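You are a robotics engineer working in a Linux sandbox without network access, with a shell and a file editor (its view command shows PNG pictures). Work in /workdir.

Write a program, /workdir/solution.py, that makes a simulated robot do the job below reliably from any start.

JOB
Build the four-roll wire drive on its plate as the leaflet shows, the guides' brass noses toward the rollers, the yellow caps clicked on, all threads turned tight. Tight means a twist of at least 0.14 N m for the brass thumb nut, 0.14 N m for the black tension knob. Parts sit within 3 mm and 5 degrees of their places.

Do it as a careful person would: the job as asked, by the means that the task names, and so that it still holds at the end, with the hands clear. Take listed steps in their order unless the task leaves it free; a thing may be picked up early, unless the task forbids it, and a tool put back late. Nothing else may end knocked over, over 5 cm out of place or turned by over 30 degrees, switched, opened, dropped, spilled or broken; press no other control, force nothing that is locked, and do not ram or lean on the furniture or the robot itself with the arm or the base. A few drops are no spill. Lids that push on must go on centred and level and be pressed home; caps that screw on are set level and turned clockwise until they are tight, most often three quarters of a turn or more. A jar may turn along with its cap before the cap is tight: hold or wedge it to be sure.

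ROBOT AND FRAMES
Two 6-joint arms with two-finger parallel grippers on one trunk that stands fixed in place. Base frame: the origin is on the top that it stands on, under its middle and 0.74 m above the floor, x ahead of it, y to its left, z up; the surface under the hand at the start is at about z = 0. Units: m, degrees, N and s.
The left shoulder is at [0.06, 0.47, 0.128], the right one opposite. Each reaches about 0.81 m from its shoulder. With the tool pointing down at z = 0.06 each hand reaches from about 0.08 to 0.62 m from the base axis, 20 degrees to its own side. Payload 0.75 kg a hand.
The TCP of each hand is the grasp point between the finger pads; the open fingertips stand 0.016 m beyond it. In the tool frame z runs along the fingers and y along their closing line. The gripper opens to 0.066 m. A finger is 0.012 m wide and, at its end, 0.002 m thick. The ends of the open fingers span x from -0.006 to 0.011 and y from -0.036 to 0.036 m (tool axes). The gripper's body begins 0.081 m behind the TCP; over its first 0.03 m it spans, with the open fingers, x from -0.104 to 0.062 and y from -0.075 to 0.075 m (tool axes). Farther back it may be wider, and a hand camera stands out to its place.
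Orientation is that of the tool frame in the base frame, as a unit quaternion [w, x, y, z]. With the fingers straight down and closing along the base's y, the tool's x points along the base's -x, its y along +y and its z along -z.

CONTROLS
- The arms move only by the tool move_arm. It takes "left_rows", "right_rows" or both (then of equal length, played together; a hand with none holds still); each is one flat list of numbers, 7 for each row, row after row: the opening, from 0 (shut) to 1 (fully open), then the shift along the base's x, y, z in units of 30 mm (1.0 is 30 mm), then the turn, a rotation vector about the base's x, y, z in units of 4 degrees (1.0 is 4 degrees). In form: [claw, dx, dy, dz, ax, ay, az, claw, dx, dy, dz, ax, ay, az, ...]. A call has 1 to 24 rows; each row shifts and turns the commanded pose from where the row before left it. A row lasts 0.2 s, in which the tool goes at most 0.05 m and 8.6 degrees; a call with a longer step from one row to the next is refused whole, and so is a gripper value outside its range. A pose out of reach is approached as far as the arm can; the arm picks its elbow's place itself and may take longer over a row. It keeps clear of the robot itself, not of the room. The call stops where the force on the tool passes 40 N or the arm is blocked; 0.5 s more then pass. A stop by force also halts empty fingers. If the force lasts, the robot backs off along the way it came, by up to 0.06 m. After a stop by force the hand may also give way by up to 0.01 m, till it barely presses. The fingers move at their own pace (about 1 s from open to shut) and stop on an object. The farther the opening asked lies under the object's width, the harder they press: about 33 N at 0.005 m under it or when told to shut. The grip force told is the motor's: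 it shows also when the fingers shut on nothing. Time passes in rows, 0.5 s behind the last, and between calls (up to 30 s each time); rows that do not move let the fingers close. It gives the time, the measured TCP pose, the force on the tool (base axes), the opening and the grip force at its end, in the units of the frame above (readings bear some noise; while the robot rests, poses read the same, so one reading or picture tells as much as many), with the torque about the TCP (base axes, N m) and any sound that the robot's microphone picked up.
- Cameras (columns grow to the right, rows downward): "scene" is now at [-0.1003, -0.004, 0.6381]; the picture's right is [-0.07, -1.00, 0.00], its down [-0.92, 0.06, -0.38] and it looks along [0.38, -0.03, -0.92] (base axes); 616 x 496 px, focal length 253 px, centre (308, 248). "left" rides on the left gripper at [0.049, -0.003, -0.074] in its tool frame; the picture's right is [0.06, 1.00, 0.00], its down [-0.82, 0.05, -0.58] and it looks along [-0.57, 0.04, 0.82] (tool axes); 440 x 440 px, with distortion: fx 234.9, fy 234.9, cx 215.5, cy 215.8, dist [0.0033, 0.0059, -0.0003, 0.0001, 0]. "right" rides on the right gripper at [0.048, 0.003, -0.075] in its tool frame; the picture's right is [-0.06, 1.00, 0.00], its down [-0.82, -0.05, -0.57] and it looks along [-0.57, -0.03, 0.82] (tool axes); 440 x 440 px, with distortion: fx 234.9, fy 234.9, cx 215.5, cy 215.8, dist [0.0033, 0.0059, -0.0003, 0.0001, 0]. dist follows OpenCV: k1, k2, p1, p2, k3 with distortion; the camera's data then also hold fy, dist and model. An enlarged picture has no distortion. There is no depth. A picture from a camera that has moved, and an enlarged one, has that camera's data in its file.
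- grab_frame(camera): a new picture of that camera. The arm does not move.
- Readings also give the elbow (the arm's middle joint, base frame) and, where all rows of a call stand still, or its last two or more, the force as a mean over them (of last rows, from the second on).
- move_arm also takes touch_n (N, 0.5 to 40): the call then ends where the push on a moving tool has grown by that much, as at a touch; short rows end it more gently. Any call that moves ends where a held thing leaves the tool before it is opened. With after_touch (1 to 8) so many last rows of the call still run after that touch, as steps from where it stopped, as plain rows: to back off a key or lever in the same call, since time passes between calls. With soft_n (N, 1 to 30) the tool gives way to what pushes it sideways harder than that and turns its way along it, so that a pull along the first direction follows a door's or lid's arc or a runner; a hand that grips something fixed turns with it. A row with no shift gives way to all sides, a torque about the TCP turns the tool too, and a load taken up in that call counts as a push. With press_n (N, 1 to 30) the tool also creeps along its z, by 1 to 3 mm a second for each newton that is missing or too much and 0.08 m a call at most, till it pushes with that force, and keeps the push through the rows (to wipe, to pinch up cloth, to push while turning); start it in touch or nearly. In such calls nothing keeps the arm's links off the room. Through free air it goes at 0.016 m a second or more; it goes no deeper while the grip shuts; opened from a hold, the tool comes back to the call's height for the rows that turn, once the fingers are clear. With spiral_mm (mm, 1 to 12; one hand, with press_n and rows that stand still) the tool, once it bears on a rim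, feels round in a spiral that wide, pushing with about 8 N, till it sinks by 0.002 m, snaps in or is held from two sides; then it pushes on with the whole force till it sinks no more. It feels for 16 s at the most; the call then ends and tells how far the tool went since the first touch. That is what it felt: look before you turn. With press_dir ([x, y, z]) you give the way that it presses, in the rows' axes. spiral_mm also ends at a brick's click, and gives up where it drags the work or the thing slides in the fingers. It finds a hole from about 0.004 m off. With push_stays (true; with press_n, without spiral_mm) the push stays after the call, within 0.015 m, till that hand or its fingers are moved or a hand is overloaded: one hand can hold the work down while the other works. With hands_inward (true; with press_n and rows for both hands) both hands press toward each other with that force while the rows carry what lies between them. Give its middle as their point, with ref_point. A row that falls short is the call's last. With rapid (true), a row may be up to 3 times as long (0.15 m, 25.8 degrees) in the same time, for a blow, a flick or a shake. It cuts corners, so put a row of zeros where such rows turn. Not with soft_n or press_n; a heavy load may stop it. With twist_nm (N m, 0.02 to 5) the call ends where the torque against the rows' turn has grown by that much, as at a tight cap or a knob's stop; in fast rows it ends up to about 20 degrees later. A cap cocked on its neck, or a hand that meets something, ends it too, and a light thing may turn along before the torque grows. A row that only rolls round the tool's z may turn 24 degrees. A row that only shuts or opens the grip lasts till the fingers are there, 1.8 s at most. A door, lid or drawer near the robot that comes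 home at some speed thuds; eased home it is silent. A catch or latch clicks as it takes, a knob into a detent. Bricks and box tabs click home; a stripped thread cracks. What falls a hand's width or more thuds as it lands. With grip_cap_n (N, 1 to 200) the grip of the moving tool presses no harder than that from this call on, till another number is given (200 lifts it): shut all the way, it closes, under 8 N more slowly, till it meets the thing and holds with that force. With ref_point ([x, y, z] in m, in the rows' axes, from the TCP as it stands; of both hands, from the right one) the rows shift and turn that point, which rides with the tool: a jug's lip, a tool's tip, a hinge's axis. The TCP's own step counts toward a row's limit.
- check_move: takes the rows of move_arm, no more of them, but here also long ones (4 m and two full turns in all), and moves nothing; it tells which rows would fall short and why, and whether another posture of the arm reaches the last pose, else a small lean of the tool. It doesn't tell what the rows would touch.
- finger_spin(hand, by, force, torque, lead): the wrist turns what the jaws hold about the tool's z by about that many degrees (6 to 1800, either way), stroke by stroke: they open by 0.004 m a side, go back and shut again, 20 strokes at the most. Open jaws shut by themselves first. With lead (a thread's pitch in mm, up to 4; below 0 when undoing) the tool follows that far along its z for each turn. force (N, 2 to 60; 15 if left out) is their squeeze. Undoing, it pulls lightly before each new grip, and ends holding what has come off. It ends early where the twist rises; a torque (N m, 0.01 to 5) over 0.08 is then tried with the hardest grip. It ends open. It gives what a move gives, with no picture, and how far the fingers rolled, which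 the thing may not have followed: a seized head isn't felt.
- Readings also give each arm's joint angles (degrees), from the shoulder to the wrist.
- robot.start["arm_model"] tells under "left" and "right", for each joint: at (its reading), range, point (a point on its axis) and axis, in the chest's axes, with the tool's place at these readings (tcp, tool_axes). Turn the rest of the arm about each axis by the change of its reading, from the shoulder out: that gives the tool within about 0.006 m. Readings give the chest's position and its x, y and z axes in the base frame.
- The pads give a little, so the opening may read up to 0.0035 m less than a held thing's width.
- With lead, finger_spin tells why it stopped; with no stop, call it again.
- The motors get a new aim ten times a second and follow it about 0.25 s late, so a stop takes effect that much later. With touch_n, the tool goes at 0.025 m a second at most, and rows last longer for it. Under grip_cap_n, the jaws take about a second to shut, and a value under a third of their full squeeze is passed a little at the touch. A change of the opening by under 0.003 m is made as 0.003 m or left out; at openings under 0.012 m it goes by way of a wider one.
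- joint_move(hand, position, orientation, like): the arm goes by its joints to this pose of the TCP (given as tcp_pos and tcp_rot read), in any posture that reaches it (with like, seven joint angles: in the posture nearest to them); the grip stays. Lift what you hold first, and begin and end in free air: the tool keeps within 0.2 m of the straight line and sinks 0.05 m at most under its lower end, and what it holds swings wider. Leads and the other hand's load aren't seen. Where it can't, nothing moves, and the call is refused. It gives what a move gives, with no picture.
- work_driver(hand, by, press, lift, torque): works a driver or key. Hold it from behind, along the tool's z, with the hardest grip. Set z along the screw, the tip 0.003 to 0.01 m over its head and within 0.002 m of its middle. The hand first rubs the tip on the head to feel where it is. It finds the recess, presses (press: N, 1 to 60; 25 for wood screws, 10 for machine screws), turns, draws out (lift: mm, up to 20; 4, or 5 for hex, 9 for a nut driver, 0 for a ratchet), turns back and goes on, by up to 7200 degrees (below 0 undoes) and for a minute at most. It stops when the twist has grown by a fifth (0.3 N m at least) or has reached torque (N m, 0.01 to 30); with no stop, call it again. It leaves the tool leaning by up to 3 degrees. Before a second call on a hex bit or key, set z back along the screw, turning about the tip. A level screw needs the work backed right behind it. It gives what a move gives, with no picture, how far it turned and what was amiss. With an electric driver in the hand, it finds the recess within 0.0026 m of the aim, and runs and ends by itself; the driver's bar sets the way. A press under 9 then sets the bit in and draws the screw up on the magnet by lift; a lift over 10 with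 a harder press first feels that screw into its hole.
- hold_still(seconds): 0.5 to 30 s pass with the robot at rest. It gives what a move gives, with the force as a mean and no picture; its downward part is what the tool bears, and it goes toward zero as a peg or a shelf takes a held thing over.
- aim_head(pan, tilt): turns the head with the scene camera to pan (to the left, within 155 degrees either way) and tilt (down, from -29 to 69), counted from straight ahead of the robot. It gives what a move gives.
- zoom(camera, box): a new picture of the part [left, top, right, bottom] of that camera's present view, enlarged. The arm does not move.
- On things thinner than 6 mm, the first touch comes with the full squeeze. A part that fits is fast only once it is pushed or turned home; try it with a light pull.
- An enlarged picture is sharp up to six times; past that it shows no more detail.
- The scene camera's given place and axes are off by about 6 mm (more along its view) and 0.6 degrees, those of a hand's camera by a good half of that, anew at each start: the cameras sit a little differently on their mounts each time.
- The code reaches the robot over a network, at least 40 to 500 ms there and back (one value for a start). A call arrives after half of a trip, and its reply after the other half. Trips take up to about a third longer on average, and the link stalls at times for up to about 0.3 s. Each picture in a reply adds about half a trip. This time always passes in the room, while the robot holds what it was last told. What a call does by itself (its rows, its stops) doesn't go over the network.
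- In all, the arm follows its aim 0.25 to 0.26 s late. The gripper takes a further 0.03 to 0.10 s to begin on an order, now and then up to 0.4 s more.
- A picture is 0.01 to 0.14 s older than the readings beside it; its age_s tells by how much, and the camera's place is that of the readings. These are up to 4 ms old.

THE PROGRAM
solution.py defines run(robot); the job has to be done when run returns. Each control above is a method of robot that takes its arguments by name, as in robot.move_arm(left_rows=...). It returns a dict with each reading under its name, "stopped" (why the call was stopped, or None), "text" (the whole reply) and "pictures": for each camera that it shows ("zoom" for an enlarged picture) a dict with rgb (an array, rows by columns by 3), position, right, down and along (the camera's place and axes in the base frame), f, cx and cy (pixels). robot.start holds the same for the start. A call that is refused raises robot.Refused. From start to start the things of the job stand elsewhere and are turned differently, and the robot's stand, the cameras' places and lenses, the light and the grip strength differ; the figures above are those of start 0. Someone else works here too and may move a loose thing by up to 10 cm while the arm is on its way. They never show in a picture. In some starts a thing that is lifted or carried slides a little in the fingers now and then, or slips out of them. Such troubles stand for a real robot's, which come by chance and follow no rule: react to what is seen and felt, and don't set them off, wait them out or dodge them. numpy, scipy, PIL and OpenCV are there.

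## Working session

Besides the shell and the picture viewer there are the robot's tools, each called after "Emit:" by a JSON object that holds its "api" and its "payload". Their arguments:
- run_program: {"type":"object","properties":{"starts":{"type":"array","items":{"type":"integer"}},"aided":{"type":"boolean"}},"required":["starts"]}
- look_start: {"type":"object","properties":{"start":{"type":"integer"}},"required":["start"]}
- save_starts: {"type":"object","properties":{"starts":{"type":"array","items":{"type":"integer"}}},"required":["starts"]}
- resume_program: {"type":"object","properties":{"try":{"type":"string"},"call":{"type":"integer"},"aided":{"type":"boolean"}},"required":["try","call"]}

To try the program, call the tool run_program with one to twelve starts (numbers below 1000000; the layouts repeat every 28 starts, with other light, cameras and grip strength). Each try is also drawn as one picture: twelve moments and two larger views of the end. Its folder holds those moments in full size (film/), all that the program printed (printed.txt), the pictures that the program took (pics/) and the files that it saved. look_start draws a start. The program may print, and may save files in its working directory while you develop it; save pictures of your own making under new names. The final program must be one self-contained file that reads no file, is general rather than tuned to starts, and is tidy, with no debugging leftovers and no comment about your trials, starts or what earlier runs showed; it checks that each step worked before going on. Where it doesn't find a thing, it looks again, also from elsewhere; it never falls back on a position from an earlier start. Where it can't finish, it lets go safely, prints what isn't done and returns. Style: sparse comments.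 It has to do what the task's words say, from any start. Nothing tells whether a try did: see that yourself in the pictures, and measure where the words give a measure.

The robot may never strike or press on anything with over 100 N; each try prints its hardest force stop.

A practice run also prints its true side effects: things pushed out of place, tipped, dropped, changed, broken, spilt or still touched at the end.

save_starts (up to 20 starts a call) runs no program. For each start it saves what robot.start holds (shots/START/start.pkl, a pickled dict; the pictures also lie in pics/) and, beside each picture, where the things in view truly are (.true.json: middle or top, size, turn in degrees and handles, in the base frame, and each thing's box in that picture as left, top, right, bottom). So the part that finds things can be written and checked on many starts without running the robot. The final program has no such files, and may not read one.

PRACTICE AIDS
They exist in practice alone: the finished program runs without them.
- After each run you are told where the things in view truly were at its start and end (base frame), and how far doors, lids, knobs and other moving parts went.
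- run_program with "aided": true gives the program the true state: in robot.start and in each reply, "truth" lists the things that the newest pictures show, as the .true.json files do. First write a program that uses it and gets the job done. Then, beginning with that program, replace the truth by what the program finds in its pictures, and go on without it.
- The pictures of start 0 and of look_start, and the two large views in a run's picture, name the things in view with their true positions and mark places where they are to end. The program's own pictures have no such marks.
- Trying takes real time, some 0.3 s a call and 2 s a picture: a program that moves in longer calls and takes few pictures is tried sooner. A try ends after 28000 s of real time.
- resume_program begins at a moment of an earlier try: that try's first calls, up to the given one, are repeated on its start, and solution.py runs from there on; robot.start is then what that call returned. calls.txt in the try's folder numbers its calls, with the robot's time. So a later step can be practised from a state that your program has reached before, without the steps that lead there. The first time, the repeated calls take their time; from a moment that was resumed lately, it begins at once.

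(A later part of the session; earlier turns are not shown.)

```bash
cd /workdir && sed -n 420,530p src/g_job.py; cat src/d_arm.py
```

```text
        log('TWISTS', np.array(twists), self.arm.force, self.arm.width) #D
        return np.mean(twists[-3:]) > 1.6 * TIGHT or np.mean(twists[-8:]) > 1.1 * TIGHT

    def inspect(self, seat):
        """The seat's pose as the working hand sees it; None if its part is not there."""
        view, kind = self.arm.look(), seat.kind
        plate = self.bench.see_plate(view, seats=[seat])
        T = (plate.T if plate else inv(view.pose) @ self.bench.plate) @ seat.pose
        if kind is MIDDLE_GUIDE:
            evidence = Fit(view, kind.plain, T, [0.3, 0.3, 0.5, 0.1, 0.1, 1], (3, 2), before=view.fingers, spacing=2.0).support
        else:
            evidence = Colours(view, view.fingers).share_coloured(kind.standing, T, kind.material)
        log('INSPECT', seat.name, evidence) #D
        return view.pose @ T if evidence > 0.4 else None

    def take_on_peg(self, seat):
        """Looks at a seat again and takes hold of the part on it, if there is one."""
        mounts = self.mounts(seat)
        if not mounts:
            raise Trouble(f"no hand gets at the {seat.name}")
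        (arm, _), (_, grasp) = min(mounts.items(), key=lambda item: item[1][0])
        arm.opening = grasp.opening
        self.travel(arm, arm.aloft(raised(grasp.tool(self.bench.plate @ seat.pose), seat.entry - seat.height + 25), 0))
        T = self.inspect(seat)
        if T is not None:
            view = arm.look()
            guesses = [inv(view.pose) @ raised(T, height) for height in np.arange(0, seat.entry - seat.height + 2, 1.5)]
            T = view.pose @ sweep(view, seat.kind.plain, guesses, 2, 1, before=view.fingers)[0]
            arm.glide(raised(grasp.tool(T), 2), speed=10)
            self.close_on(grasp, self.locate([seat]) @ raised(seat.pose, (inv(self.bench.plate) @ T)[2, 3] - seat.height))
            self.load.is_fast = seat.kind in THREADED or self.is_clicked
            self.load.measure()

    def take_for(self, seat):
        """Gets a part into a hand in such a grasp that it can go onto the seat."""
        for _ in range(4):
            if not self.load:
                self.fetch(seat)
            mount = self.mounts(seat).get((self.arm, self.load.grasp.style))
            if mount and not self.load.is_askew and self.load.misses < 2:
                self.load.grasp = mount[1]
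                return
            self.set_down(seat)
        raise Trouble(f"no grasp suits the {seat.name}")

    def install(self, seat):
        """Gets the part for a seat into its place, from wherever an earlier attempt has left it."""
        if self.begun and not self.load:
            self.take_on_peg(seat)
            self.begun = self.load is not None
            plate = self.locate() if self.load else None
        else:
            plate = None
        if plate is None:
            self.take_for(seat)
            self.begun = True
            plate = self.enter(seat)
        if seat.kind not in THREADED:
            self.push_home(seat, plate)
        else:
            if not self.load.is_fast:
                self.catch_thread(seat)
            self.tighten(seat)
        self.let_go()
        if self.inspect(seat) is None:
            raise Trouble(f"the {seat.name} did not stay in its place")
        if seat.kind is CAP:
            self.click(seat)

    def recover(self):
        """Gets the hand clear after a trouble, keeping hold of a loose part, or looking where it has fallen."""
        arm, load = self.arm, self.load
        is_lost = load and not load.is_fast and not load.is_held
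        if load and (is_lost or load.is_fast):
            self.load = None
            arm.grip(min(FULL_OPENING, max(load.grasp.opening, arm.width + 8)))
        elif load:
            load.misses += 1
        arm.back_off(np.clip(CARRY_HEIGHT - arm.tool[2, 3], 10, 50))
        if is_lost:
            self.bench.upset.add(load.kind)
            self.travel(arm, arm.park)
            self.bench.survey()

    def build(self):
        self.bench.set_up()
        for seat in SEATS:
            self.tried, self.relayed, self.begun = Counter(), [], False
            self.bench.sounds.clear()
            for arm in self.bench.arms:
                arm.refused.clear()
            for attempt in range(ATTEMPTS):
                try:
                    if attempt:
                        self.recover()
                    self.install(seat)
                    break
                except (Trouble, self.robot.Refused) as trouble:
                    log('TROUBLE', seat.name, trouble) #D
                    if attempt == ATTEMPTS - 1:
                        raise
            self.bench.mounted.append(seat)
            log('MOUNTED', seat.name) #D
        self.travel(self.arm, self.arm.park)

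    def where(self, seat, plate): #D
        return step_of(inv(plate @ upright((*seat.at, 0), yaw_of(seat.pose))) @ self.arm.tool @ self.load.foot) / UNITS #D


# ---------------------------------------------------------------- arms

FULL_OPENING = 66.0
FINGERTIP = 16.0
OUT_OF_REACH = "out of reach"
LEARNING = np.array([0.3, 0.35, 0.3, 0.15, 0.15, 0.2])
STIFFNESS = np.array([205, 205, 205, 60, 60, 60]) * 1000.0

# Points on the gripper in the tool frame: the box that the robot keeps off the arm's stand; its rail, camera and bracket.
HAND_BOX = np.array([(x, y, z) for x in (-20, 32) for y in range(-62, 63, 31) for z in (-72, -126, -180)]
                    + [(x, y, FINGERTIP) for x in (-2, 8) for y in (-40, 40)])
HAND = np.array([(x, y, -81) for x in (-30, 30) for y in range(-75, 76, 25)]
                + [(70, y, z) for y in (-18, 18) for z in (-62, -110)]
                + [(x, y, z) for x in (-104, -65) for y in (-50, 0, 50) for z in (-81, -140)], float)


class Trouble(Exception):
    """A step went wrong in a way that a fresh attempt may mend."""


class Arm:
    """One soft arm. Its poses are true ones: the motors' readings corrected by the calibration."""

    def __init__(self, robot, side, sounds):
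        start = robot.start
        model = start["arm_model"][side]
        chest = np.array(start["chest position"])
        shoulder, elbow, wrist = (np.array(model["point"])[[1, 3, 5]] + chest) * 1000
        tcp = (model["tcp"] + chest) * 1000
        self.robot, self.side, self.hand = robot, side, 1 if side == "right" else -1
        self.shoulder, self.sounds = shoulder, sounds
        self.links = [np.linalg.norm(b - a) for a, b in ((shoulder, elbow), (elbow, wrist), (wrist, tcp))]
        outward = rot(UP * self.hand * model["at"][0] * DEG)[:, 0]
        self.bend = np.arctan2((elbow - shoulder) @ outward, (elbow - shoulder)[2]) - model["at"][1] * DEG
        tool = pose(tcp, Rotation.from_matrix(np.array(model["tool_axes"]).T).as_matrix())
        self.reported_mount = inv(tool) @ View(start["pictures"][side]).reported
        self.mount = self.reported_mount
        self.errors = np.zeros(9)
        self.aim = tool
        self.park = tool_at((300, shoulder[1], 200), 0)
        self.learnt_lags = np.zeros((2, 6))
        self.tcp_as_read = np.zeros(3)
        self.opening = FULL_OPENING
        self.refused = []
        self.read(start)

    def forward(self, q):
        upper, fore, tool = self.links
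        waist = rot(UP * self.hand * q[0])
        forearm = waist @ rot([0, q[1] + q[2], 0])
        turn = forearm @ rot(UP * self.hand * q[3]) @ rot([0, q[4], 0]) @ rot(UP * self.hand * q[5])
        elbow = self.shoulder + waist @ [np.sin(q[1] + self.bend), 0, np.cos(q[1] + self.bend)] * upper
        return pose(elbow + forearm[:, 2] * fore + turn[:, 2] * tool, turn)

    def inverse(self, T):
        upper, fore, tool = self.links
        wrist = T[:3, 3] - T[:3, 2] * tool - self.shoulder
        swing = np.arctan2(wrist[1], wrist[0])
        fold = np.arccos(np.clip((wrist @ wrist - upper ** 2 - fore ** 2) / (2 * upper * fore), -1, 1))
        rise = np.arctan2(np.hypot(*wrist[:2]), wrist[2]) - np.arctan2(fore * np.sin(fold), upper + fore * np.cos(fold))
        R = (rot(UP * swing) @ rot([0, rise + fold, 0])).T @ T[:3, :3]
        return np.array([self.hand * swing, rise - self.bend, fold + self.bend, self.hand * np.arctan2(R[1, 2], R[0, 2]),
                         np.arccos(np.clip(R[2, 2], -1, 1)), self.hand * np.arctan2(R[2, 1], -R[2, 0])])

    def misreading(self, q, errors=None):
        """How far the joints truly stand from their readings: fixed offsets and sag under gravity."""
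        errors = self.errors if errors is None else errors
        upper, fore, tool = np.sin([q[1] + self.bend, q[1] + q[2], q[1] + q[2] + q[4]])
        sag = [0, errors[6] * (upper + fore - 1.5), errors[7] * (fore - 1), 0, errors[8] * tool, 0]
        return (errors[:6] + sag) * DEG

    def true_pose(self, q, errors=None):
        return self.forward(q + self.misreading(q, errors))

    def joints_for(self, T):
        q = self.inverse(T)
        return q - self.misreading(q - self.misreading(q))

    @property
    def tool(self):
        return self.true_pose(self.q)

    def ease(self, T):
        """Roughly the degrees by which a pose keeps off the stretched arm, the joints' limits and the robot's body."""
        if any(are_near(T, refused, 10, 6) for refused in self.refused):
            return -9.0
        q = self.joints_for(T) / DEG
        fold = min(q[2], self.inverse(T)[2] / DEG) - self.bend / DEG
        as_read = self.forward(q * DEG)
        box = apply(as_read, HAND_BOX)
        out = np.hypot(*(box - self.shoulder)[:, :2].T)
        off_stand = min(np.maximum(out - radius, box[:, 2] - top).min() for radius, top in ((106, 116), (60, 200)))
        off_pole = np.hypot(*apply(as_read, HAND)[:, :2].T).min() - 55
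        return min(fold - 12, 168 - q[2], 67 - q[1], q[1] + 70, 121 - q[4], q[4] - 15, 168 - abs(q[5]),
                   100 - abs(q[3]), 130 - abs(q[0]), off_stand / 2, off_pole / 2)

    def bearing(self, place):
        """Direction and distance of a place from the shoulder, seen from above."""
        x, y = np.asarray(place)[:2] - self.shoulder[:2]
        return np.arctan2(y, x) / DEG, np.hypot(x, y)

    def out_at(self, direction, distance, height):
        return np.r_[self.shoulder[:2] + distance * np.array([np.cos(direction * DEG), np.sin(direction * DEG)]), height]

    def jacobian(self, q, point=(0, 0, 0)):
        here = apply(self.forward(q), point)
        return np.array([apply(self.forward(q + step), point) - here for step in 1e-5 * np.eye(6)]).T / 1e-5

    def lags(self, q):
        """Where friction and weight leave each joint beside its command: after turning down, and up."""
        load = self.bearing(self.forward(q)[:, 3])[1] / 500
        droop = np.array([0, 1.2 * load, 0.45, 0, 0, 0])
        slack = np.array([0.28, 0.3 + 0.42 * load, 0.45, 0.12, 0.15, 0.28])
        return np.array([droop + slack, droop - slack]) * DEG + self.learnt_lags

    def resting(self, q):
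        """The command under which the joints stay at q without strain."""
        return q - self.lags(q).mean(0)

    def read(self, reply):
        self.reply = reply
        self.sounds += re.findall(r"snap|pop|crack", " ".join(re.findall(r"heard:.*", reply.get("text", ""))))
        q = np.array(reply[f"{self.side}_joint angles"])[[0, 1, 3, 4, 5, 6]] * DEG
        tcp = np.array(reply[f"{self.side}_tcp_pos"]) * 1000
        self.q = q + np.linalg.pinv(self.jacobian(q)) @ (tcp - apply(self.forward(q), self.tcp_as_read))
        self.width = reply[f"{self.side}_width"] * 1000
        self.twist = reply[f"{self.side}_moment"][2]
        self.force = np.array(reply[f"{self.side}_ft_force"]) #D

    def rows(self, steps):
        return np.c_[np.full(len(steps), self.opening / FULL_OPENING), np.array(steps) / np.repeat([30, 4 * DEG], 3)]

    def steps(self, commands):
        """The shifts and turns that lead from the present command through these joint commands."""
        poses = [self.aim, *map(self.forward, commands)]
        return [np.r_[(b - a)[:3, 3], rotvec(b[:3, :3] @ a[:3, :3].T)] for a, b in zip(poses, poses[1:])]

    def reaches(self, T):
        """Whether the arm can come down to a pose; near its limits the robot is asked."""
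        if self.ease(T) > 12:
            return True
        start, end = (self.joints_for(self.aloft(T, 180)) for T in (self.tool, T))
        way_down = [self.resting(self.joints_for(raised(T, height))) for height in (40, 0)]
        rows = self.rows(self.steps([*np.linspace(start, end, 6), *way_down]))
        verdict = self.robot.check_move(**{f"{self.side}_rows": rows.ravel().tolist()})["text"]
        if re.search(r"fall short: row [\d, ]*[78]", verdict):
            log('REFUSED', self.side, T[:3, 3], self.ease(T), verdict[:130]) #D
            self.refused.append(T)
            return False
        return True

    def play(self, steps, **options):
        """Plays steps as rows; gives the reason if the arm did not get through them."""
        for batch in np.array_split(self.rows(steps), (len(steps) + 23) // 24):
            self.read(self.robot.move_arm(**{f"{self.side}_rows": batch.ravel().tolist()}, **options))
            if self.reply["stopped"] or OUT_OF_REACH in self.reply["text"]:
                self.aim = self.forward(self.resting(self.q))
                return self.reply["stopped"] or OUT_OF_REACH
        return None

    def send(self, commands):
        """Plays joint commands as rows, cutting up those that are too long for one."""
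        steps = []
        for step in self.steps(commands):
            pieces = int(max(np.linalg.norm(step[:3]) / 49, np.linalg.norm(step[3:]) / (8.5 * DEG))) + 1
            steps += [step / pieces] * pieces
        self.aim = self.forward(commands[-1])
        reason = self.play(steps)
        if reason == OUT_OF_REACH:
            self.refused.append(self.true_pose(commands[-1] + self.lags(commands[-1]).mean(0)))
        if reason:
            raise Trouble(f"the {self.side} arm did not get there: {reason}")

    def follow(self, path, free=True):
        """Leads the joints along a path in free air, each command ahead by its lag, and relaxes them at the end."""
        commands, way, before = [], np.zeros(6), self.q
        for q in path:
            moving = np.abs(q - before) > 0.03 * DEG
            way, before = np.where(moving, np.sign(q - before), way), np.where(moving, q, before)
            down, up = self.lags(q)
            commands.append(q - (down + up) / 2 + way * (down - up) / 2)
        self.send(commands + 2 * commands[-1:] + [self.resting(q)])
        if free:
            self.learnt_lags += LEARNING * np.clip(self.q - q, -0.3 * DEG, 0.3 * DEG) * [way < 0, way > 0]
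            self.learnt_lags = np.clip(self.learnt_lags, -0.5 * DEG, 0.5 * DEG)
        log('   follow', self.side, len(path), 'q', (self.q / DEG).round(0), 'way', way, 'lag', (self.q - commands[-1]) / DEG, 'dq', (self.q - q) / DEG, 'err', self.forward(self.q)[:3, 3] - self.forward(q)[:3, 3]) #D

    def glide(self, *poses, speed=42.0, free=True):
        """Moves by the joints through the poses at so many mm a row, slowing down at the end."""
        path, start = [], self.q
        for goal in poses:
            end = self.joints_for(goal)
            knots = [self.forward(start + (end - start) * share) for share in np.linspace(0, 1, 7)]
            steps = np.array([step_of(inv(a) @ b) for a, b in zip(knots, knots[1:])]).reshape(6, 2, 3)
            count = int((np.linalg.norm(steps, axis=2) * 6 / [speed, 7.5 * DEG]).max()) + 1
            path += [start + (end - start) * share for share in np.arange(1, count + 1) / count]
            stride, start = (end - start) / count, end
        self.follow(path[:-1] + [end - 0.25 * stride, end], free)

    def inch(self, shift, point, spin=0.0, run_up=False):
        """Shifts a point of the tool a little, by the shoulder and the wrist, whose joints stick the least."""
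        step = np.zeros(6)
        step[[1, 3, 4]] = np.linalg.solve(self.jacobian(self.q, point)[:, [1, 3, 4]], shift)
        step[5] = -self.hand * spin * DEG
        step[np.abs(step) < np.array([0, 0.06, 0, 0.08, 0.08, 0.4]) * DEG] = 0
        too_short = (np.abs(step) < 0.27 * DEG) * [0, 0, 0, 1, 1, 0]
        back = -np.sign(step) * too_short * 0.6 * DEG
        self.follow([self.q + step + back] * (2 if run_up and back.any() else 0) + [self.q + step])

    def sinking(self, point):
        """How a point of the tool moves for each mm that the shoulder alone lowers it."""
        way = self.jacobian(self.q, point)[:, 1]
        return way / -way[2]

    def sink(self, depth, point):
        """Lowers a point of the tool by the shoulder alone, so that no other joint can jerk it aside."""
        step = np.eye(6)[1] * depth / -self.jacobian(self.q, point)[2, 1]
        self.follow([self.q + step * share for share in np.linspace(0, 1, int(abs(depth) / 4) + 2)[1:]], free=False)

    def press(self, force, point, wiggle=0.0):
        """Pushes straight down with a point of the tool, circling by so many mm meanwhile, and relaxes again."""
        down, up = self.lags(self.q)
        rest = self.resting(self.q)
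        strain = -force * self.jacobian(self.q, point)[2] / STIFFNESS
        strain[1:3] += (down - up)[1:3] / 2
        phases = np.arange(10 if wiggle else 0) * np.pi / 4
        circle = np.outer(np.cos(phases), np.eye(6)[3]) + np.outer(np.sin(phases), np.eye(6)[4])
        self.send([rest + 0.5 * strain, rest + strain, *(rest + strain + circle * wiggle / self.links[2]),
                   rest + strain, rest + strain])
        self.send([self.resting(self.q)])

    @property
    def roll(self):
        """The wrist's roll in degrees, growing clockwise."""
        return self.hand * self.inverse(self.aim)[5] / DEG

    def roll_to(self, roll, **options):
        """Rolls the wrist alone; gives the reason if it stopped short."""
        by = roll - self.roll
        count = int(abs(by) / 20) + 1
        self.aim = self.aim @ upright((0, 0, 0), by)
        return self.play([np.r_[0, 0, 0, self.aim[:3, 2] * by * DEG / count]] * count, **options)

    def aloft(self, T, height):
        """A pose raised to at least this height, leaning where the arm would fall short."""
        T = raised(T, max(0.0, height - T[2, 3]))
        sideways = rot(UP * self.bearing(T[:3, 3])[0] * DEG)[:, 1]
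        leaning = [pose(T[:3, 3], rot(-sideways * lean * DEG) @ T[:3, :3]) for lean in (0, 3, -3, 6, -6, 10, -10, 15, 20)]
        return max(leaning, key=lambda T: min(self.ease(T), 4))

    def back_off(self, height):
        """Lifts the hand from wherever its command was left, and takes the command up again."""
        turn = rotvec(self.aloft(raised(self.tool, height), 0)[:3, :3] @ self.tool[:3, :3].T)
        self.play([np.r_[UP * height, turn] / 6] * 6)
        self.jump(self.aloft(raised(self.tool, 10), 0))

    def jump(self, T):
        """Goes by the joints to a pose in free air, which also makes the command known exactly."""
        q = self.joints_for(T)
        aim = self.forward(q)
        x, y, z, w = Rotation.from_matrix(aim[:3, :3]).as_quat()
        self.read(self.robot.joint_move(hand=self.side, position=(aim[:3, 3] / 1000).tolist(), orientation=[w, x, y, z],
                                        like=np.insert(q / DEG, 2, 0).tolist()))
        self.aim = aim

    def grip(self, opening):
        self.opening = opening
        self.send([self.inverse(self.aim)])

    def look(self, middle=(220, 220), size=440):
        """A picture of a square of the hand camera's view, with the camera's true pose."""
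        left, top = (int(np.clip(c - size / 2, 0, 440 - size)) for c in middle)
        reply = self.robot.zoom(camera=self.side, box=[left, top, left + size, top + size])
        view = View(reply["pictures"]["zoom"])
        view.q = self.q = self.inverse(view.reported @ inv(self.reported_mount))
        tcp = apply(inv(self.forward(self.q)), np.array(self.reply[f"{self.side}_tcp_pos"]) * 1000)
        self.tcp_as_read += 0.3 * np.clip(tcp - self.tcp_as_read, -0.7, 0.7)
        view.pose = self.tool @ self.mount
        view.fingers = [(fingers(self.width), inv(self.mount))]
        return view
```

```bash
cd /workdir && cat src/a_geo.py src/b_shapes.py src/f_bench.py
```

```text
"""Builds the four-roll wire drive. Lengths are in mm; poses are 4x4 matrices."""
import re
from collections import Counter
from itertools import islice

import cv2
import numpy as np
from scipy.optimize import least_squares
from scipy.spatial.transform import Rotation

# ---------------------------------------------------------------- geometry

DEG = np.pi / 180
UP = np.array([0.0, 0.0, 1.0])


def rot(vector):
    return cv2.Rodrigues(np.array(vector, float))[0]


def rotvec(matrix):
    return Rotation.from_matrix(matrix).as_rotvec()


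def pose(place=(0, 0, 0), turn=np.eye(3)):
    T = np.eye(4)
    T[:3, :3], T[:3, 3] = turn, place
    return T


def upright(place, yaw=0.0):
    return pose(place, rot(UP * yaw * DEG))


def inv(T):
    return pose(-T[:3, :3].T @ T[:3, 3], T[:3, :3].T)


def apply(T, points):
    return np.asarray(points, float) @ T[:3, :3].T + T[:3, 3]


def nudge(step):
    return pose(step[:3], rot(step[3:]))


def step_of(T):
    return np.r_[T[:3, 3], rotvec(T[:3, :3])]


def are_near(a, b, distance, angle):
    turn = a[:3, :3].T @ b[:3, :3]
    return np.linalg.norm((a - b)[:3, 3]) < distance and np.trace(turn) > 1 + 2 * np.cos(angle * DEG)


def raised(T, height):
    return pose(UP * height) @ T


def yaw_of(T):
    return np.arctan2(T[1, 0], T[0, 0]) / DEG


def tilt_of(T):
    return np.arccos(min(1.0, abs(T[2, 2]))) / DEG


def wrap(angle, period=360.0):
    return (angle + period / 2) % period - period / 2


def tool_at(place, heading, lean=0.0):
    """Tool pose with the fingers down and the hand camera looking toward the heading."""
    return pose(place, rot(UP * heading * DEG) @ rot([0, (180 - lean) * DEG, 0]))


# ---------------------------------------------------------------- shapes

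# Typical colour and how much its brightness varies. "face" and "side" give edges of any colour, "mixed" gives none.
MATERIALS = {
    "table": ((118, 120, 112), 0.2), "plate": ((122, 122, 122), 0.15), "steel": ((135, 135, 135), 0.35),
    "black": ((30, 31, 33), 0.4), "brass": ((135, 100, 35), 0.5), "cream": ((165, 152, 122), 0.12),
    "white": ((175, 173, 168), 0.1), "red": ((170, 35, 30), 0.3), "green": ((30, 115, 50), 0.3),
    "blue": ((35, 80, 140), 0.3), "orange": ((200, 70, 10), 0.3), "yellow": ((190, 150, 20), 0.3),
    "face": (None, 0), "side": (None, 0), "mixed": (None, 0),
}


def lathe(material, *profile, at=(0, 0), sides=48):
    """A convex solid of revolution from (radius, height) pairs."""
    a = np.arange(sides) * 2 * np.pi / sides
    rings = [np.c_[at[0] + r * np.cos(a), at[1] + r * np.sin(a), np.full(sides, z)] for r, z in profile]
    return np.concatenate(rings), material


def block(material, xs, ys, zs, bevel=0.0):
    low, high = np.sort([xs, ys, zs]).T
    signs = np.array([(x, y, z) for x in (-1, 1) for y in (-1, 1) for z in (-1, 1)])
    ways = np.r_[np.eye(3), (1 - np.eye(3)) / np.sqrt(2)]
    return np.concatenate([(low + high) / 2 + signs * ((high - low) / 2 - bevel + bevel * w) for w in ways]), material


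def teeth(material, count, *sections):
    """Ribs round the z axis from (radius, half width, low, high) sections."""
    rib = np.array([(r, side * half, z) for r, half, *zs in sections for side in (-1, 1) for z in zs])
    return [(apply(upright((0, 0, 0), 360 * k / count), rib), material) for k in range(count)]


def fingers(opening):
    """Both fingers in the tool frame."""
    tip = [(x, y, 16) for x in (-1.62, 8.27) for y in (0, 1.73)]
    waist = [(x, y, -35) for x in (-20.16, 18.52) for y in (5.17, 24.26)]
    root = [(x, y, z) for x, z in ((-34, -74), (-16, -82), (37, -60), (38, -68)) for y in (7, 30)]
    return [((np.array(corners) + [0, opening / 2, 0]) * [1, side, 1], material)
            for corners, material in ((tip + waist, "black"), (waist + root, "mixed")) for side in (-1, 1)]


def level(solid, height, way=1):
    """A solid of revolution laid along x at some height."""
    corners, material = solid
    return corners[:, [2, 0, 1]] * [way, 1, 1] + [0, 0, height], material


# Each part has a plain shape, to find it on the table, and a fine one, to measure it from close by.
def gear(material, root, count):
    bore, flank = ([], "black") if material == "black" else ([lathe("black", (5.5, 21.5))], "side")
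    plain = [lathe(material, (root + 0.9, 0), (root + 0.9, 9.6)), lathe(material, (10.9, 10), (10.9, 21.8)), *bore]
    fine = []
    for look, heights in ((flank, (0, 9.4)), ("face", (9.4,))):
        fine += [lathe(look, *((root, z) for z in heights))]
        fine += teeth(look, count, (root - 0.5, 1.02, *heights), (root + 1.65, 0.45, *heights))
    return plain, fine + [lathe("side", (10.9, 9.4), (10.9, 21.5)), lathe("face", (10.77, 22)), lathe("side", (5.53, 22))]


def roller(material):
    ring = [lathe(material, (17.4, 12)), lathe("steel", (12.6, 12))]
    return ([lathe("steel", (18.5, 0), (18.5, 11.3), (17.8, 12)), *ring],
            [lathe("mixed", (19.5, 0), (19.5, 12)), lathe("steel", (18.5, 12)), *ring])


def guide(material, *ways):
    def body(look, low=0):
        return block(look, (-11.12, 11.12), (-6.69, 6.69), (low, 32), 0.85)

    noses = [level(lathe("brass", (3.42, 11.5), (1.66, 19.91), sides=12), 20, way) for way in ways]
    slot = block("side", (-7.6, 7.6), (-3, 3), (0, 0))
    if material == "white":
        return ([slot, *noses, body("side"), block("white", (-10.9, 10.9), (-6.5, 6.5), (0.2, 31.8))],
                [body("side"), *noses, body("side", 28)])
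    hole = level(lathe("black", (2.88, -11.5), sides=24), 20)
    return [slot, *noses, body(material)], [body(material), *noses, hole, body(material, 28)]


def cap():
    body = lathe("yellow", (12.93, 0.17), (12.93, 11.05), (11.03, 13))
    return [body], [body, lathe("face", (11.03, 13))]


def nut():
    flange, head = lathe("brass", (13.48, 0.22), (13.48, 2.5)), ((11.8, 17.15), (11.8, 28), (10.4, 29))
    return ([flange, lathe("brass", (7, 2), (7, 18)), lathe("brass", *head)],
            [flange, lathe("face", (13.2, 3.05)), lathe("side", *head)])


def knob():
    stem = lathe("black", (9.75, 0.4), (9.75, 17))
    return ([stem, lathe("black", (13.7, 16), (13.7, 31), (12.5, 32))],
            [stem, lathe("black", (13.06, 16), (13.06, 30.74)), *teeth("black", 10, (12.56, 3.2, 16, 30.74), (14.3, 0.6, 16, 30.74)),
             lathe("face", (11.9, 32)), *teeth("face", 10, (11.4, 2.9, 32), (13.1, 0.55, 32))])


class Stance:
    """A way for a kind of part to rest on the table. Rest is its pose in an upright frame beneath its middle."""

    def __init__(self, kind, shape, turn=0, tilt=0):
        self.kind, self.is_lying = kind, tilt != 0
        self.rest = np.eye(4)
        if self.is_lying:
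            tipped = pose(turn=rot([0, -tilt * DEG, 0])) @ upright((0, 0, -kind.height / 2), turn)
            self.rest = raised(tipped, -min(apply(tipped, corners)[:, 2].min() for corners, _ in shape))
        self.solids = [(apply(self.rest, corners), material) for corners, material in shape]
        for corners, material in self.solids:
            if material == "white":  # only the upper face is brighter than the table
                corners[corners[:, 2] < np.median(corners[:, 2])] = corners[corners[:, 2].argmax()]
        self.height = max(corners[:, 2].max() for corners, _ in self.solids)
        self.period = 360 if self.is_lying else int(kind.period * kind.is_guide)
        self.period *= tilt != 180 or kind.is_guide

    def seen(self, T):
        """The solids back to front, for a camera that sees the frame at T."""
        return sorted(self.solids, key=lambda solid: -np.linalg.norm(apply(T, solid[0].mean(0))) * self.kind.is_guide)


class Kind:
    """A kind of part: its looks, its height, where the fingertips take it and how it may lie after a fall."""

    def __init__(self, name, material, shapes, height, grip_width, grip_height, period=0.0, lying=()):
        self.name, self.material, self.height, self.period = name, material, height, period
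        self.grip_width, self.grip_height = grip_width, grip_height
        self.is_guide = period >= 180
        self.colours = (material, "brass") if material == "white" else (material,)
        self.standing, self.lying = Stance(self, shapes[0]), [Stance(self, shapes[0], *way) for way in lying]
        self.plain, self.fine = self.standing.solids, shapes[1]


# Turns and tilts of a fallen guide: on its side, on its head, on a nose and either edge; with one nose, two more.
TWO_NOSED = [(90, 90), (0, 180), (180, 131), (180, 63)]
ONE_NOSED = TWO_NOSED + [(-90, 90), (0, 90)]

DRIVE_GEAR = Kind("cream drive gear", "cream", gear("cream", 21.4, 30), 22, 22, 12, period=360 / 30)
HUB_GEAR = Kind("black hub gear", "black", gear("black", 18.02, 26), 22, 22, 12, period=360 / 26)
FEED_ROLLER = Kind("red feed roller", "red", roller("red"), 12, 37, 2)
PRESSURE_ROLLER = Kind("green pressure roller", "green", roller("green"), 12, 37, 2)
INLET_GUIDE = Kind("blue inlet guide", "blue", guide("blue", 1), 32, 14, 14, period=360, lying=ONE_NOSED)
MIDDLE_GUIDE = Kind("white middle guide", "white", guide("white", 1, -1), 32, 14, 14, period=180, lying=TWO_NOSED)
OUTLET_GUIDE = Kind("orange outlet guide", "orange", guide("orange", 1), 32, 14, 14, period=360, lying=ONE_NOSED)
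CAP = Kind("yellow axle cap", "yellow", cap(), 13, 26, 2.5)
NUT = Kind("brass thumb nut", "brass", nut(), 29, 24, 16, lying=[(0, 93), (0, 180)])
KNOB = Kind("black tension knob", "black", knob(), 32, 28.5, 16, period=36, lying=[(0, 90), (0, 180)])
KINDS = (DRIVE_GEAR, HUB_GEAR, FEED_ROLLER, PRESSURE_ROLLER, INLET_GUIDE, MIDDLE_GUIDE, OUTLET_GUIDE, CAP, NUT, KNOB)
THREADED = (NUT, KNOB)


class Seat:
    """Where a part ends, in the plate frame. Its foot meets the peg at entry and clears it at top."""

    def __init__(self, kind, where, at, height, entry, top, yaw=0.0):
        self.kind, self.name = kind, f"{kind.name} ({where})"
        self.at, self.height, self.entry, self.top = np.array(at, float), height, entry, top
        self.pose = upright((*at, height), yaw)
        self.aim = self.at + (0.3 if kind is PRESSURE_ROLLER else 0, 0)


# The plate frame: origin on its top under the middle guide, x toward the motor, y toward WIRE IN.
PLATE_HEIGHT = 42.0
FRONT_AXLES = {"front left": (-18.75, 38), "front right": (-18.75, -38)}
REAR_AXLES = {"rear left": (18.75, 38), "rear right": (18.75, -38)}
STUDS = {"left": (53, 86), "right": (53, -86)}
STEPS = [
    [Seat(DRIVE_GEAR, "front", (-37, 0), 2, 24.3, 24.3)],
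    [Seat(HUB_GEAR, where, at, 2, 24, 33) for where, at in (FRONT_AXLES | REAR_AXLES).items()],
    [Seat(kind, where, at, 12, 24, 33)
     for kind, axles in ((FEED_ROLLER, FRONT_AXLES), (PRESSURE_ROLLER, REAR_AXLES)) for where, at in axles.items()],
    [Seat(MIDDLE_GUIDE, "middle", (0, 0), 0, 10, 10, 90), Seat(INLET_GUIDE, "left", (0, 80), 0, 10, 10, -90),
     Seat(OUTLET_GUIDE, "right", (0, -80), 0, 10, 10, 90)],
    [Seat(CAP, where, at, 24, 32, 32) for where, at in REAR_AXLES.items()],
    [Seat(NUT, where, at, 24, 33, 33) for where, at in FRONT_AXLES.items()],
    [Seat(KNOB, where, at, 26, 37.5, 37.5) for where, at in STUDS.items()],
]
SEATS = [seat for step in STEPS for seat in step]

LEAFLET_LEAN = 26.0
LEAFLET = [block("mixed", (-5, 3), (-216, 216), (-5, 320))]
BEHIND_LEAFLET = block("mixed", (-3, 200), (-220, 220), (0, 320))


def plate_solids(eye, mounted=()):
    """The plate and the parts on it, back to front as seen from the eye (in the plate frame)."""
    solids = [block("mixed", (-62, 66), (-104, 104), (-40, -8)), block("mixed", (-13, 13), (-126, 126), (-40, -34)),
              block("mixed", (-73, 79), (-115, 115), (-8, 0)), block("plate", (-70, 75), (-111, 111), (0, 0)),
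              level(lathe("mixed", (28, 74), (28, 160), sides=16), -16)]
    solids += [block("black", (43, 56.9), (8.05 * side, 80 * side), (0, 3.4), 0.9) for side in (-1, 1)]
    solids += [block("black", (40, 65.8), (73.05 * side, 99 * side), (0, 3.9), 0.9) for side in (-1, 1)]
    stacks = {(0, y): [block("black", (-2.45, 2.45), (y - 6.95, y + 6.95), (0, 10.1), 0.9)] for y in (-80, 0, 80)}
    for at in [(-37, 0), *FRONT_AXLES.values(), *REAR_AXLES.values()]:
        solids.append(lathe("brass", (8.7, 0), (9.03, 0.3), (9.03, 1.7), (8.7, 2), at=at, sides=32))
        stacks[at] = [lathe("mixed", (5.3, 2), (5.3, 24), (3.3, 33 if at[1] else 24), at=at, sides=16)]
    for at in STUDS.values():
        stacks[at] = [lathe("mixed", (9.5, 4), (10.7, 26.5), at=at, sides=16),
                      lathe("mixed", (3.3, 26), (3.3, 38), at=at, sides=12)]
    for seat in mounted:
        swollen = seat.pose @ np.diag([1.06, 1.06, 1.02, 1])
        stacks[tuple(seat.at)] += [(apply(swollen, corners), "mixed") for corners, _ in seat.kind.plain]
    for at in sorted(stacks, key=lambda at: -np.hypot(*(at - eye[:2]))):
        solids += stacks[at]
    return solids


# ---------------------------------------------------------------- the bench

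class Bench:
    """What is known of the plate, the loose parts and the leaflet, and the looking that keeps it up to date."""

    def __init__(self, robot):
        self.robot, self.sounds = robot, []
        self.arms = [Arm(robot, side, self.sounds) for side in ("left", "right")]
        self.lens = View(robot.start["pictures"]["scene"])
        self.parts, self.mounted, self.upset = [], [], set()
        self.stands = [lathe("mixed", (52, 0), (45, 60), sides=12)]
        self.stands += [lathe("mixed", *profile, at=arm.shoulder[:2], sides=12)
                        for arm in self.arms for profile in (((106, 0), (106, 22)), ((65, 0), (65, 160)))]
        self.stands += [block("mixed", (x - 200, x - 60), (y - 56, y + 56), (0, 70)) for x, y, _ in
                        (arm.shoulder for arm in self.arms)]
        self.calibration = self.leaflet = None
        self.head_error = np.eye(4)

    @property
    def plate(self):
        return self.calibration.plate

    def overlook(self, middle, width):
        """A picture from the scene camera; middle and width are in focal lengths from its axis."""
        half = self.lens.size / self.lens.size[0] * min(width * self.lens.f, self.lens.size[0]) / 2
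        middle = np.clip(self.lens.centre + np.array(middle) * self.lens.f, half, self.lens.size - half)
        box = np.round(np.r_[middle - half, middle + half]).astype(int).tolist()
        view = View(self.robot.zoom(camera="scene", box=box)["pictures"]["zoom"])
        view.pose = view.reported @ self.head_error
        view.fingers = [(fingers(arm.width), inv(view.pose) @ arm.tool) for arm in self.arms]
        return view

    def fixtures(self, view):
        """Everything known that is not a loose part and may cover the table in a view."""
        base = inv(view.pose)
        return [(self.stands, base), (LEAFLET, base @ self.leaflet), *view.fingers,
                ([(corners, "mixed") for corners, _ in plate_solids(UP, self.mounted)], base @ self.plate)]

    def obstacles(self, but=None):
        """What the hands must keep clear of, but for one loose part."""
        pole = lathe("mixed", (28, 0), (28, 700), at=(-10, 0), sides=12)
        bodies = [([*self.stands, pole], np.eye(4)), ([BEHIND_LEAFLET], self.leaflet),
                  (plate_solids(UP), self.plate), *((seat.kind.plain, self.plate @ seat.pose) for seat in self.mounted),
                  *((part.stance.solids, part.frame) for part in self.parts if part is not but)]
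        return [Obstacle(corners, T) for solids, T in bodies for corners, _ in solids]

    def free_spots(self):
        """Roomy places on the table, those between the two arms first."""
        grid = np.array([(x, y, 0) for x in range(90, 480, 15) for y in range(-330, 331, 15)], float)
        room = clearance(self.obstacles(), grid[:, None], 60.0)
        farther = np.max([np.hypot(*(grid - arm.shoulder)[:, :2].T) for arm in self.arms], axis=0)
        spots = []
        for k in np.argsort(farther - 3 * room):
            if len(spots) < 12 and room[k] > 36 and all(np.linalg.norm(grid[k] - spot) > 50 for spot in spots):
                spots.append(grid[k])
        return spots

    def take_in(self, views, farthest=np.inf):
        """Brings the list of loose parts up to date with what these views show."""
        kinds = [kind for kind in KINDS if any(seat.kind is kind and seat not in self.mounted for seat in SEATS)]
        stances = [stance for kind in kinds for stance in [kind.standing] + kind.lying * (kind in self.upset)]
        solid = [Obstacle(plate_solids(UP)[2][0], self.plate), Obstacle(BEHIND_LEAFLET[0], self.leaflet),
                 *(Obstacle(corners, np.eye(4)) for corners, _ in self.stands)]
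        found = []
        for view in views:
            fixtures = self.fixtures(view)
            colours = Colours(view, fixtures)
            places = [(stance, place) for stance in stances for place in likely_places(colours, stance)]
            places += [(stance, part.middle) for stance in stances for part in self.parts if part.kind is stance.kind]
            found += filter(None, (find_part(colours, fixtures, stance, place, farthest) for stance, place in places))
            self.parts = [part for part in self.parts if not colours.rules_out(part)]
        found = distinct(part for part in found if clearance(solid, part.frame[None, :3, 3]) > part.kind.grip_width / 2 - 3)
        found = [new for new in found if new.score > LEAST_SCORE or any(map(new.confirms, self.parts))]
        found = [new for new in found if all(new.overrides(part) for part in self.parts if part.distance(new.middle) <= 22)]
        self.parts = found + [part for part in self.parts if all(part.distance(new.middle) > 22 for new in found)]
        for p in found: log('   found', p.kind.name, 'LYING' * p.stance.is_lying, p.frame[:3, 3], round(yaw_of(p.frame)), p.score, np.array(p.dbg)) #D
        return found

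    def doubt(self, part):
        part.score -= 0.15
        if part.score < LEAST_SCORE:
            self.parts.remove(part)

    def survey(self):
        self.take_in([self.overlook((aside, 0.08), 1.12) for aside in (-0.52, 0, 0.52)])

    def set_up(self):
        """Finds the plate, calibrates both arms and the scene camera on it, and finds the parts."""
        for arm in self.arms:
            arm.jump(arm.park)
        view, fit = self.find_plate()
        for arm in self.arms:
            self.calibrate(arm)
            arm.glide(arm.park)
        self.head_error = inv(view.reported) @ self.plate @ inv(fit.T)
        self.survey()

    def find_plate(self):
        for pan, tilt in ((0, 60), (0, 52), (15, 60), (-15, 60)):
            self.robot.aim_head(pan=pan, tilt=tilt)
            wide = self.overlook((0, 0.08), 1.12)
            T = inv(wide.reported) @ spot_plate(wide)
            close = self.overlook(T[:2, 3] / T[2, 3], 300 / T[2, 3])
            fit = Fit(close, plate_solids(inv(T)[:3, 3]), T, [6, 6, 8, 0.6, 0.6, 3], (16, 10, 6, 3, 2))
            log('plate', fit.support, fit.count, step_of(close.reported @ fit.T) / UNITS) #D
            if fit.support > 0.6 and fit.count > 150:
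                seen = close.reported @ fit.T
                self.leaflet = spot_leaflet(wide, seen)
                self.calibration = Calibration(self.arms, upright((*seen[:2, 3], PLATE_HEIGHT), yaw_of(seen)))
                return close, fit
        raise Trouble("the plate was not found")

    def see_plate(self, view, rough=False, seats=()):
        """Fits the plate in a hand camera's picture; None if too little of it shows."""
        T = inv(view.pose) @ self.plate
        solids, before = plate_solids(inv(T)[:3, 3], [*self.mounted, *seats]), view.fingers
        if rough:
            guesses = [T @ upright((0, 0, dz), yaw) for dz in (-14, 0, 14) for yaw in range(-9, 10, 3)]
            T, _ = sweep(view, solids, guesses, view.f * 0.22, 3, before=before)
            fit = Fit(view, solids, T, [10, 10, 10, 5, 5, 5], (10, 8, 6, 4, 2.5, 2), before=before)
        else:
            fit = Fit(view, solids, T, [3, 3, 3, 1, 1, 1], (5, 3, 2), before=before)
        log('see plate', fit.support, fit.count, step_of(inv(self.plate) @ view.pose @ fit.T) / UNITS) #D
        return fit if fit.support > 0.65 and fit.count > 60 else None

    def calibrate(self, arm):
        """Looks at the fingers, then at the plate from several sides."""
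        direction, distance = arm.bearing(self.plate[:3, 3])
        far = min(distance, 525)
        stations = [(0, far, 140, 0, 0), (7, far, 150, -60, 0), (0, distance - 190, 130, 0, 20),
                    (-7, far, 150, 60, 0), (0, far - 60, 170, 25, 0), (0, far - 60, 150, -25, 10)]
        fingers_seen = plate_seen = 0
        for aside, out, height, heading, lean in stations:
            arm.glide(tool_at(arm.out_at(direction + aside, out, height), direction + heading, lean))
            view = arm.look()
            if fingers_seen < 2:
                fingers_seen += self.calibration.see_fingers(arm, view)
            fit = self.see_plate(view, rough=True)
            if fit:
                plate_seen += 1
                self.calibration.of_plate.append(Sighting(arm, view, fit))
                self.calibration.solve()
                log('calib', self.calibration.x) #D
            if plate_seen >= 4 and fingers_seen:
                return
        raise Trouble(f"the {arm.side} hand camera could not be calibrated")
```

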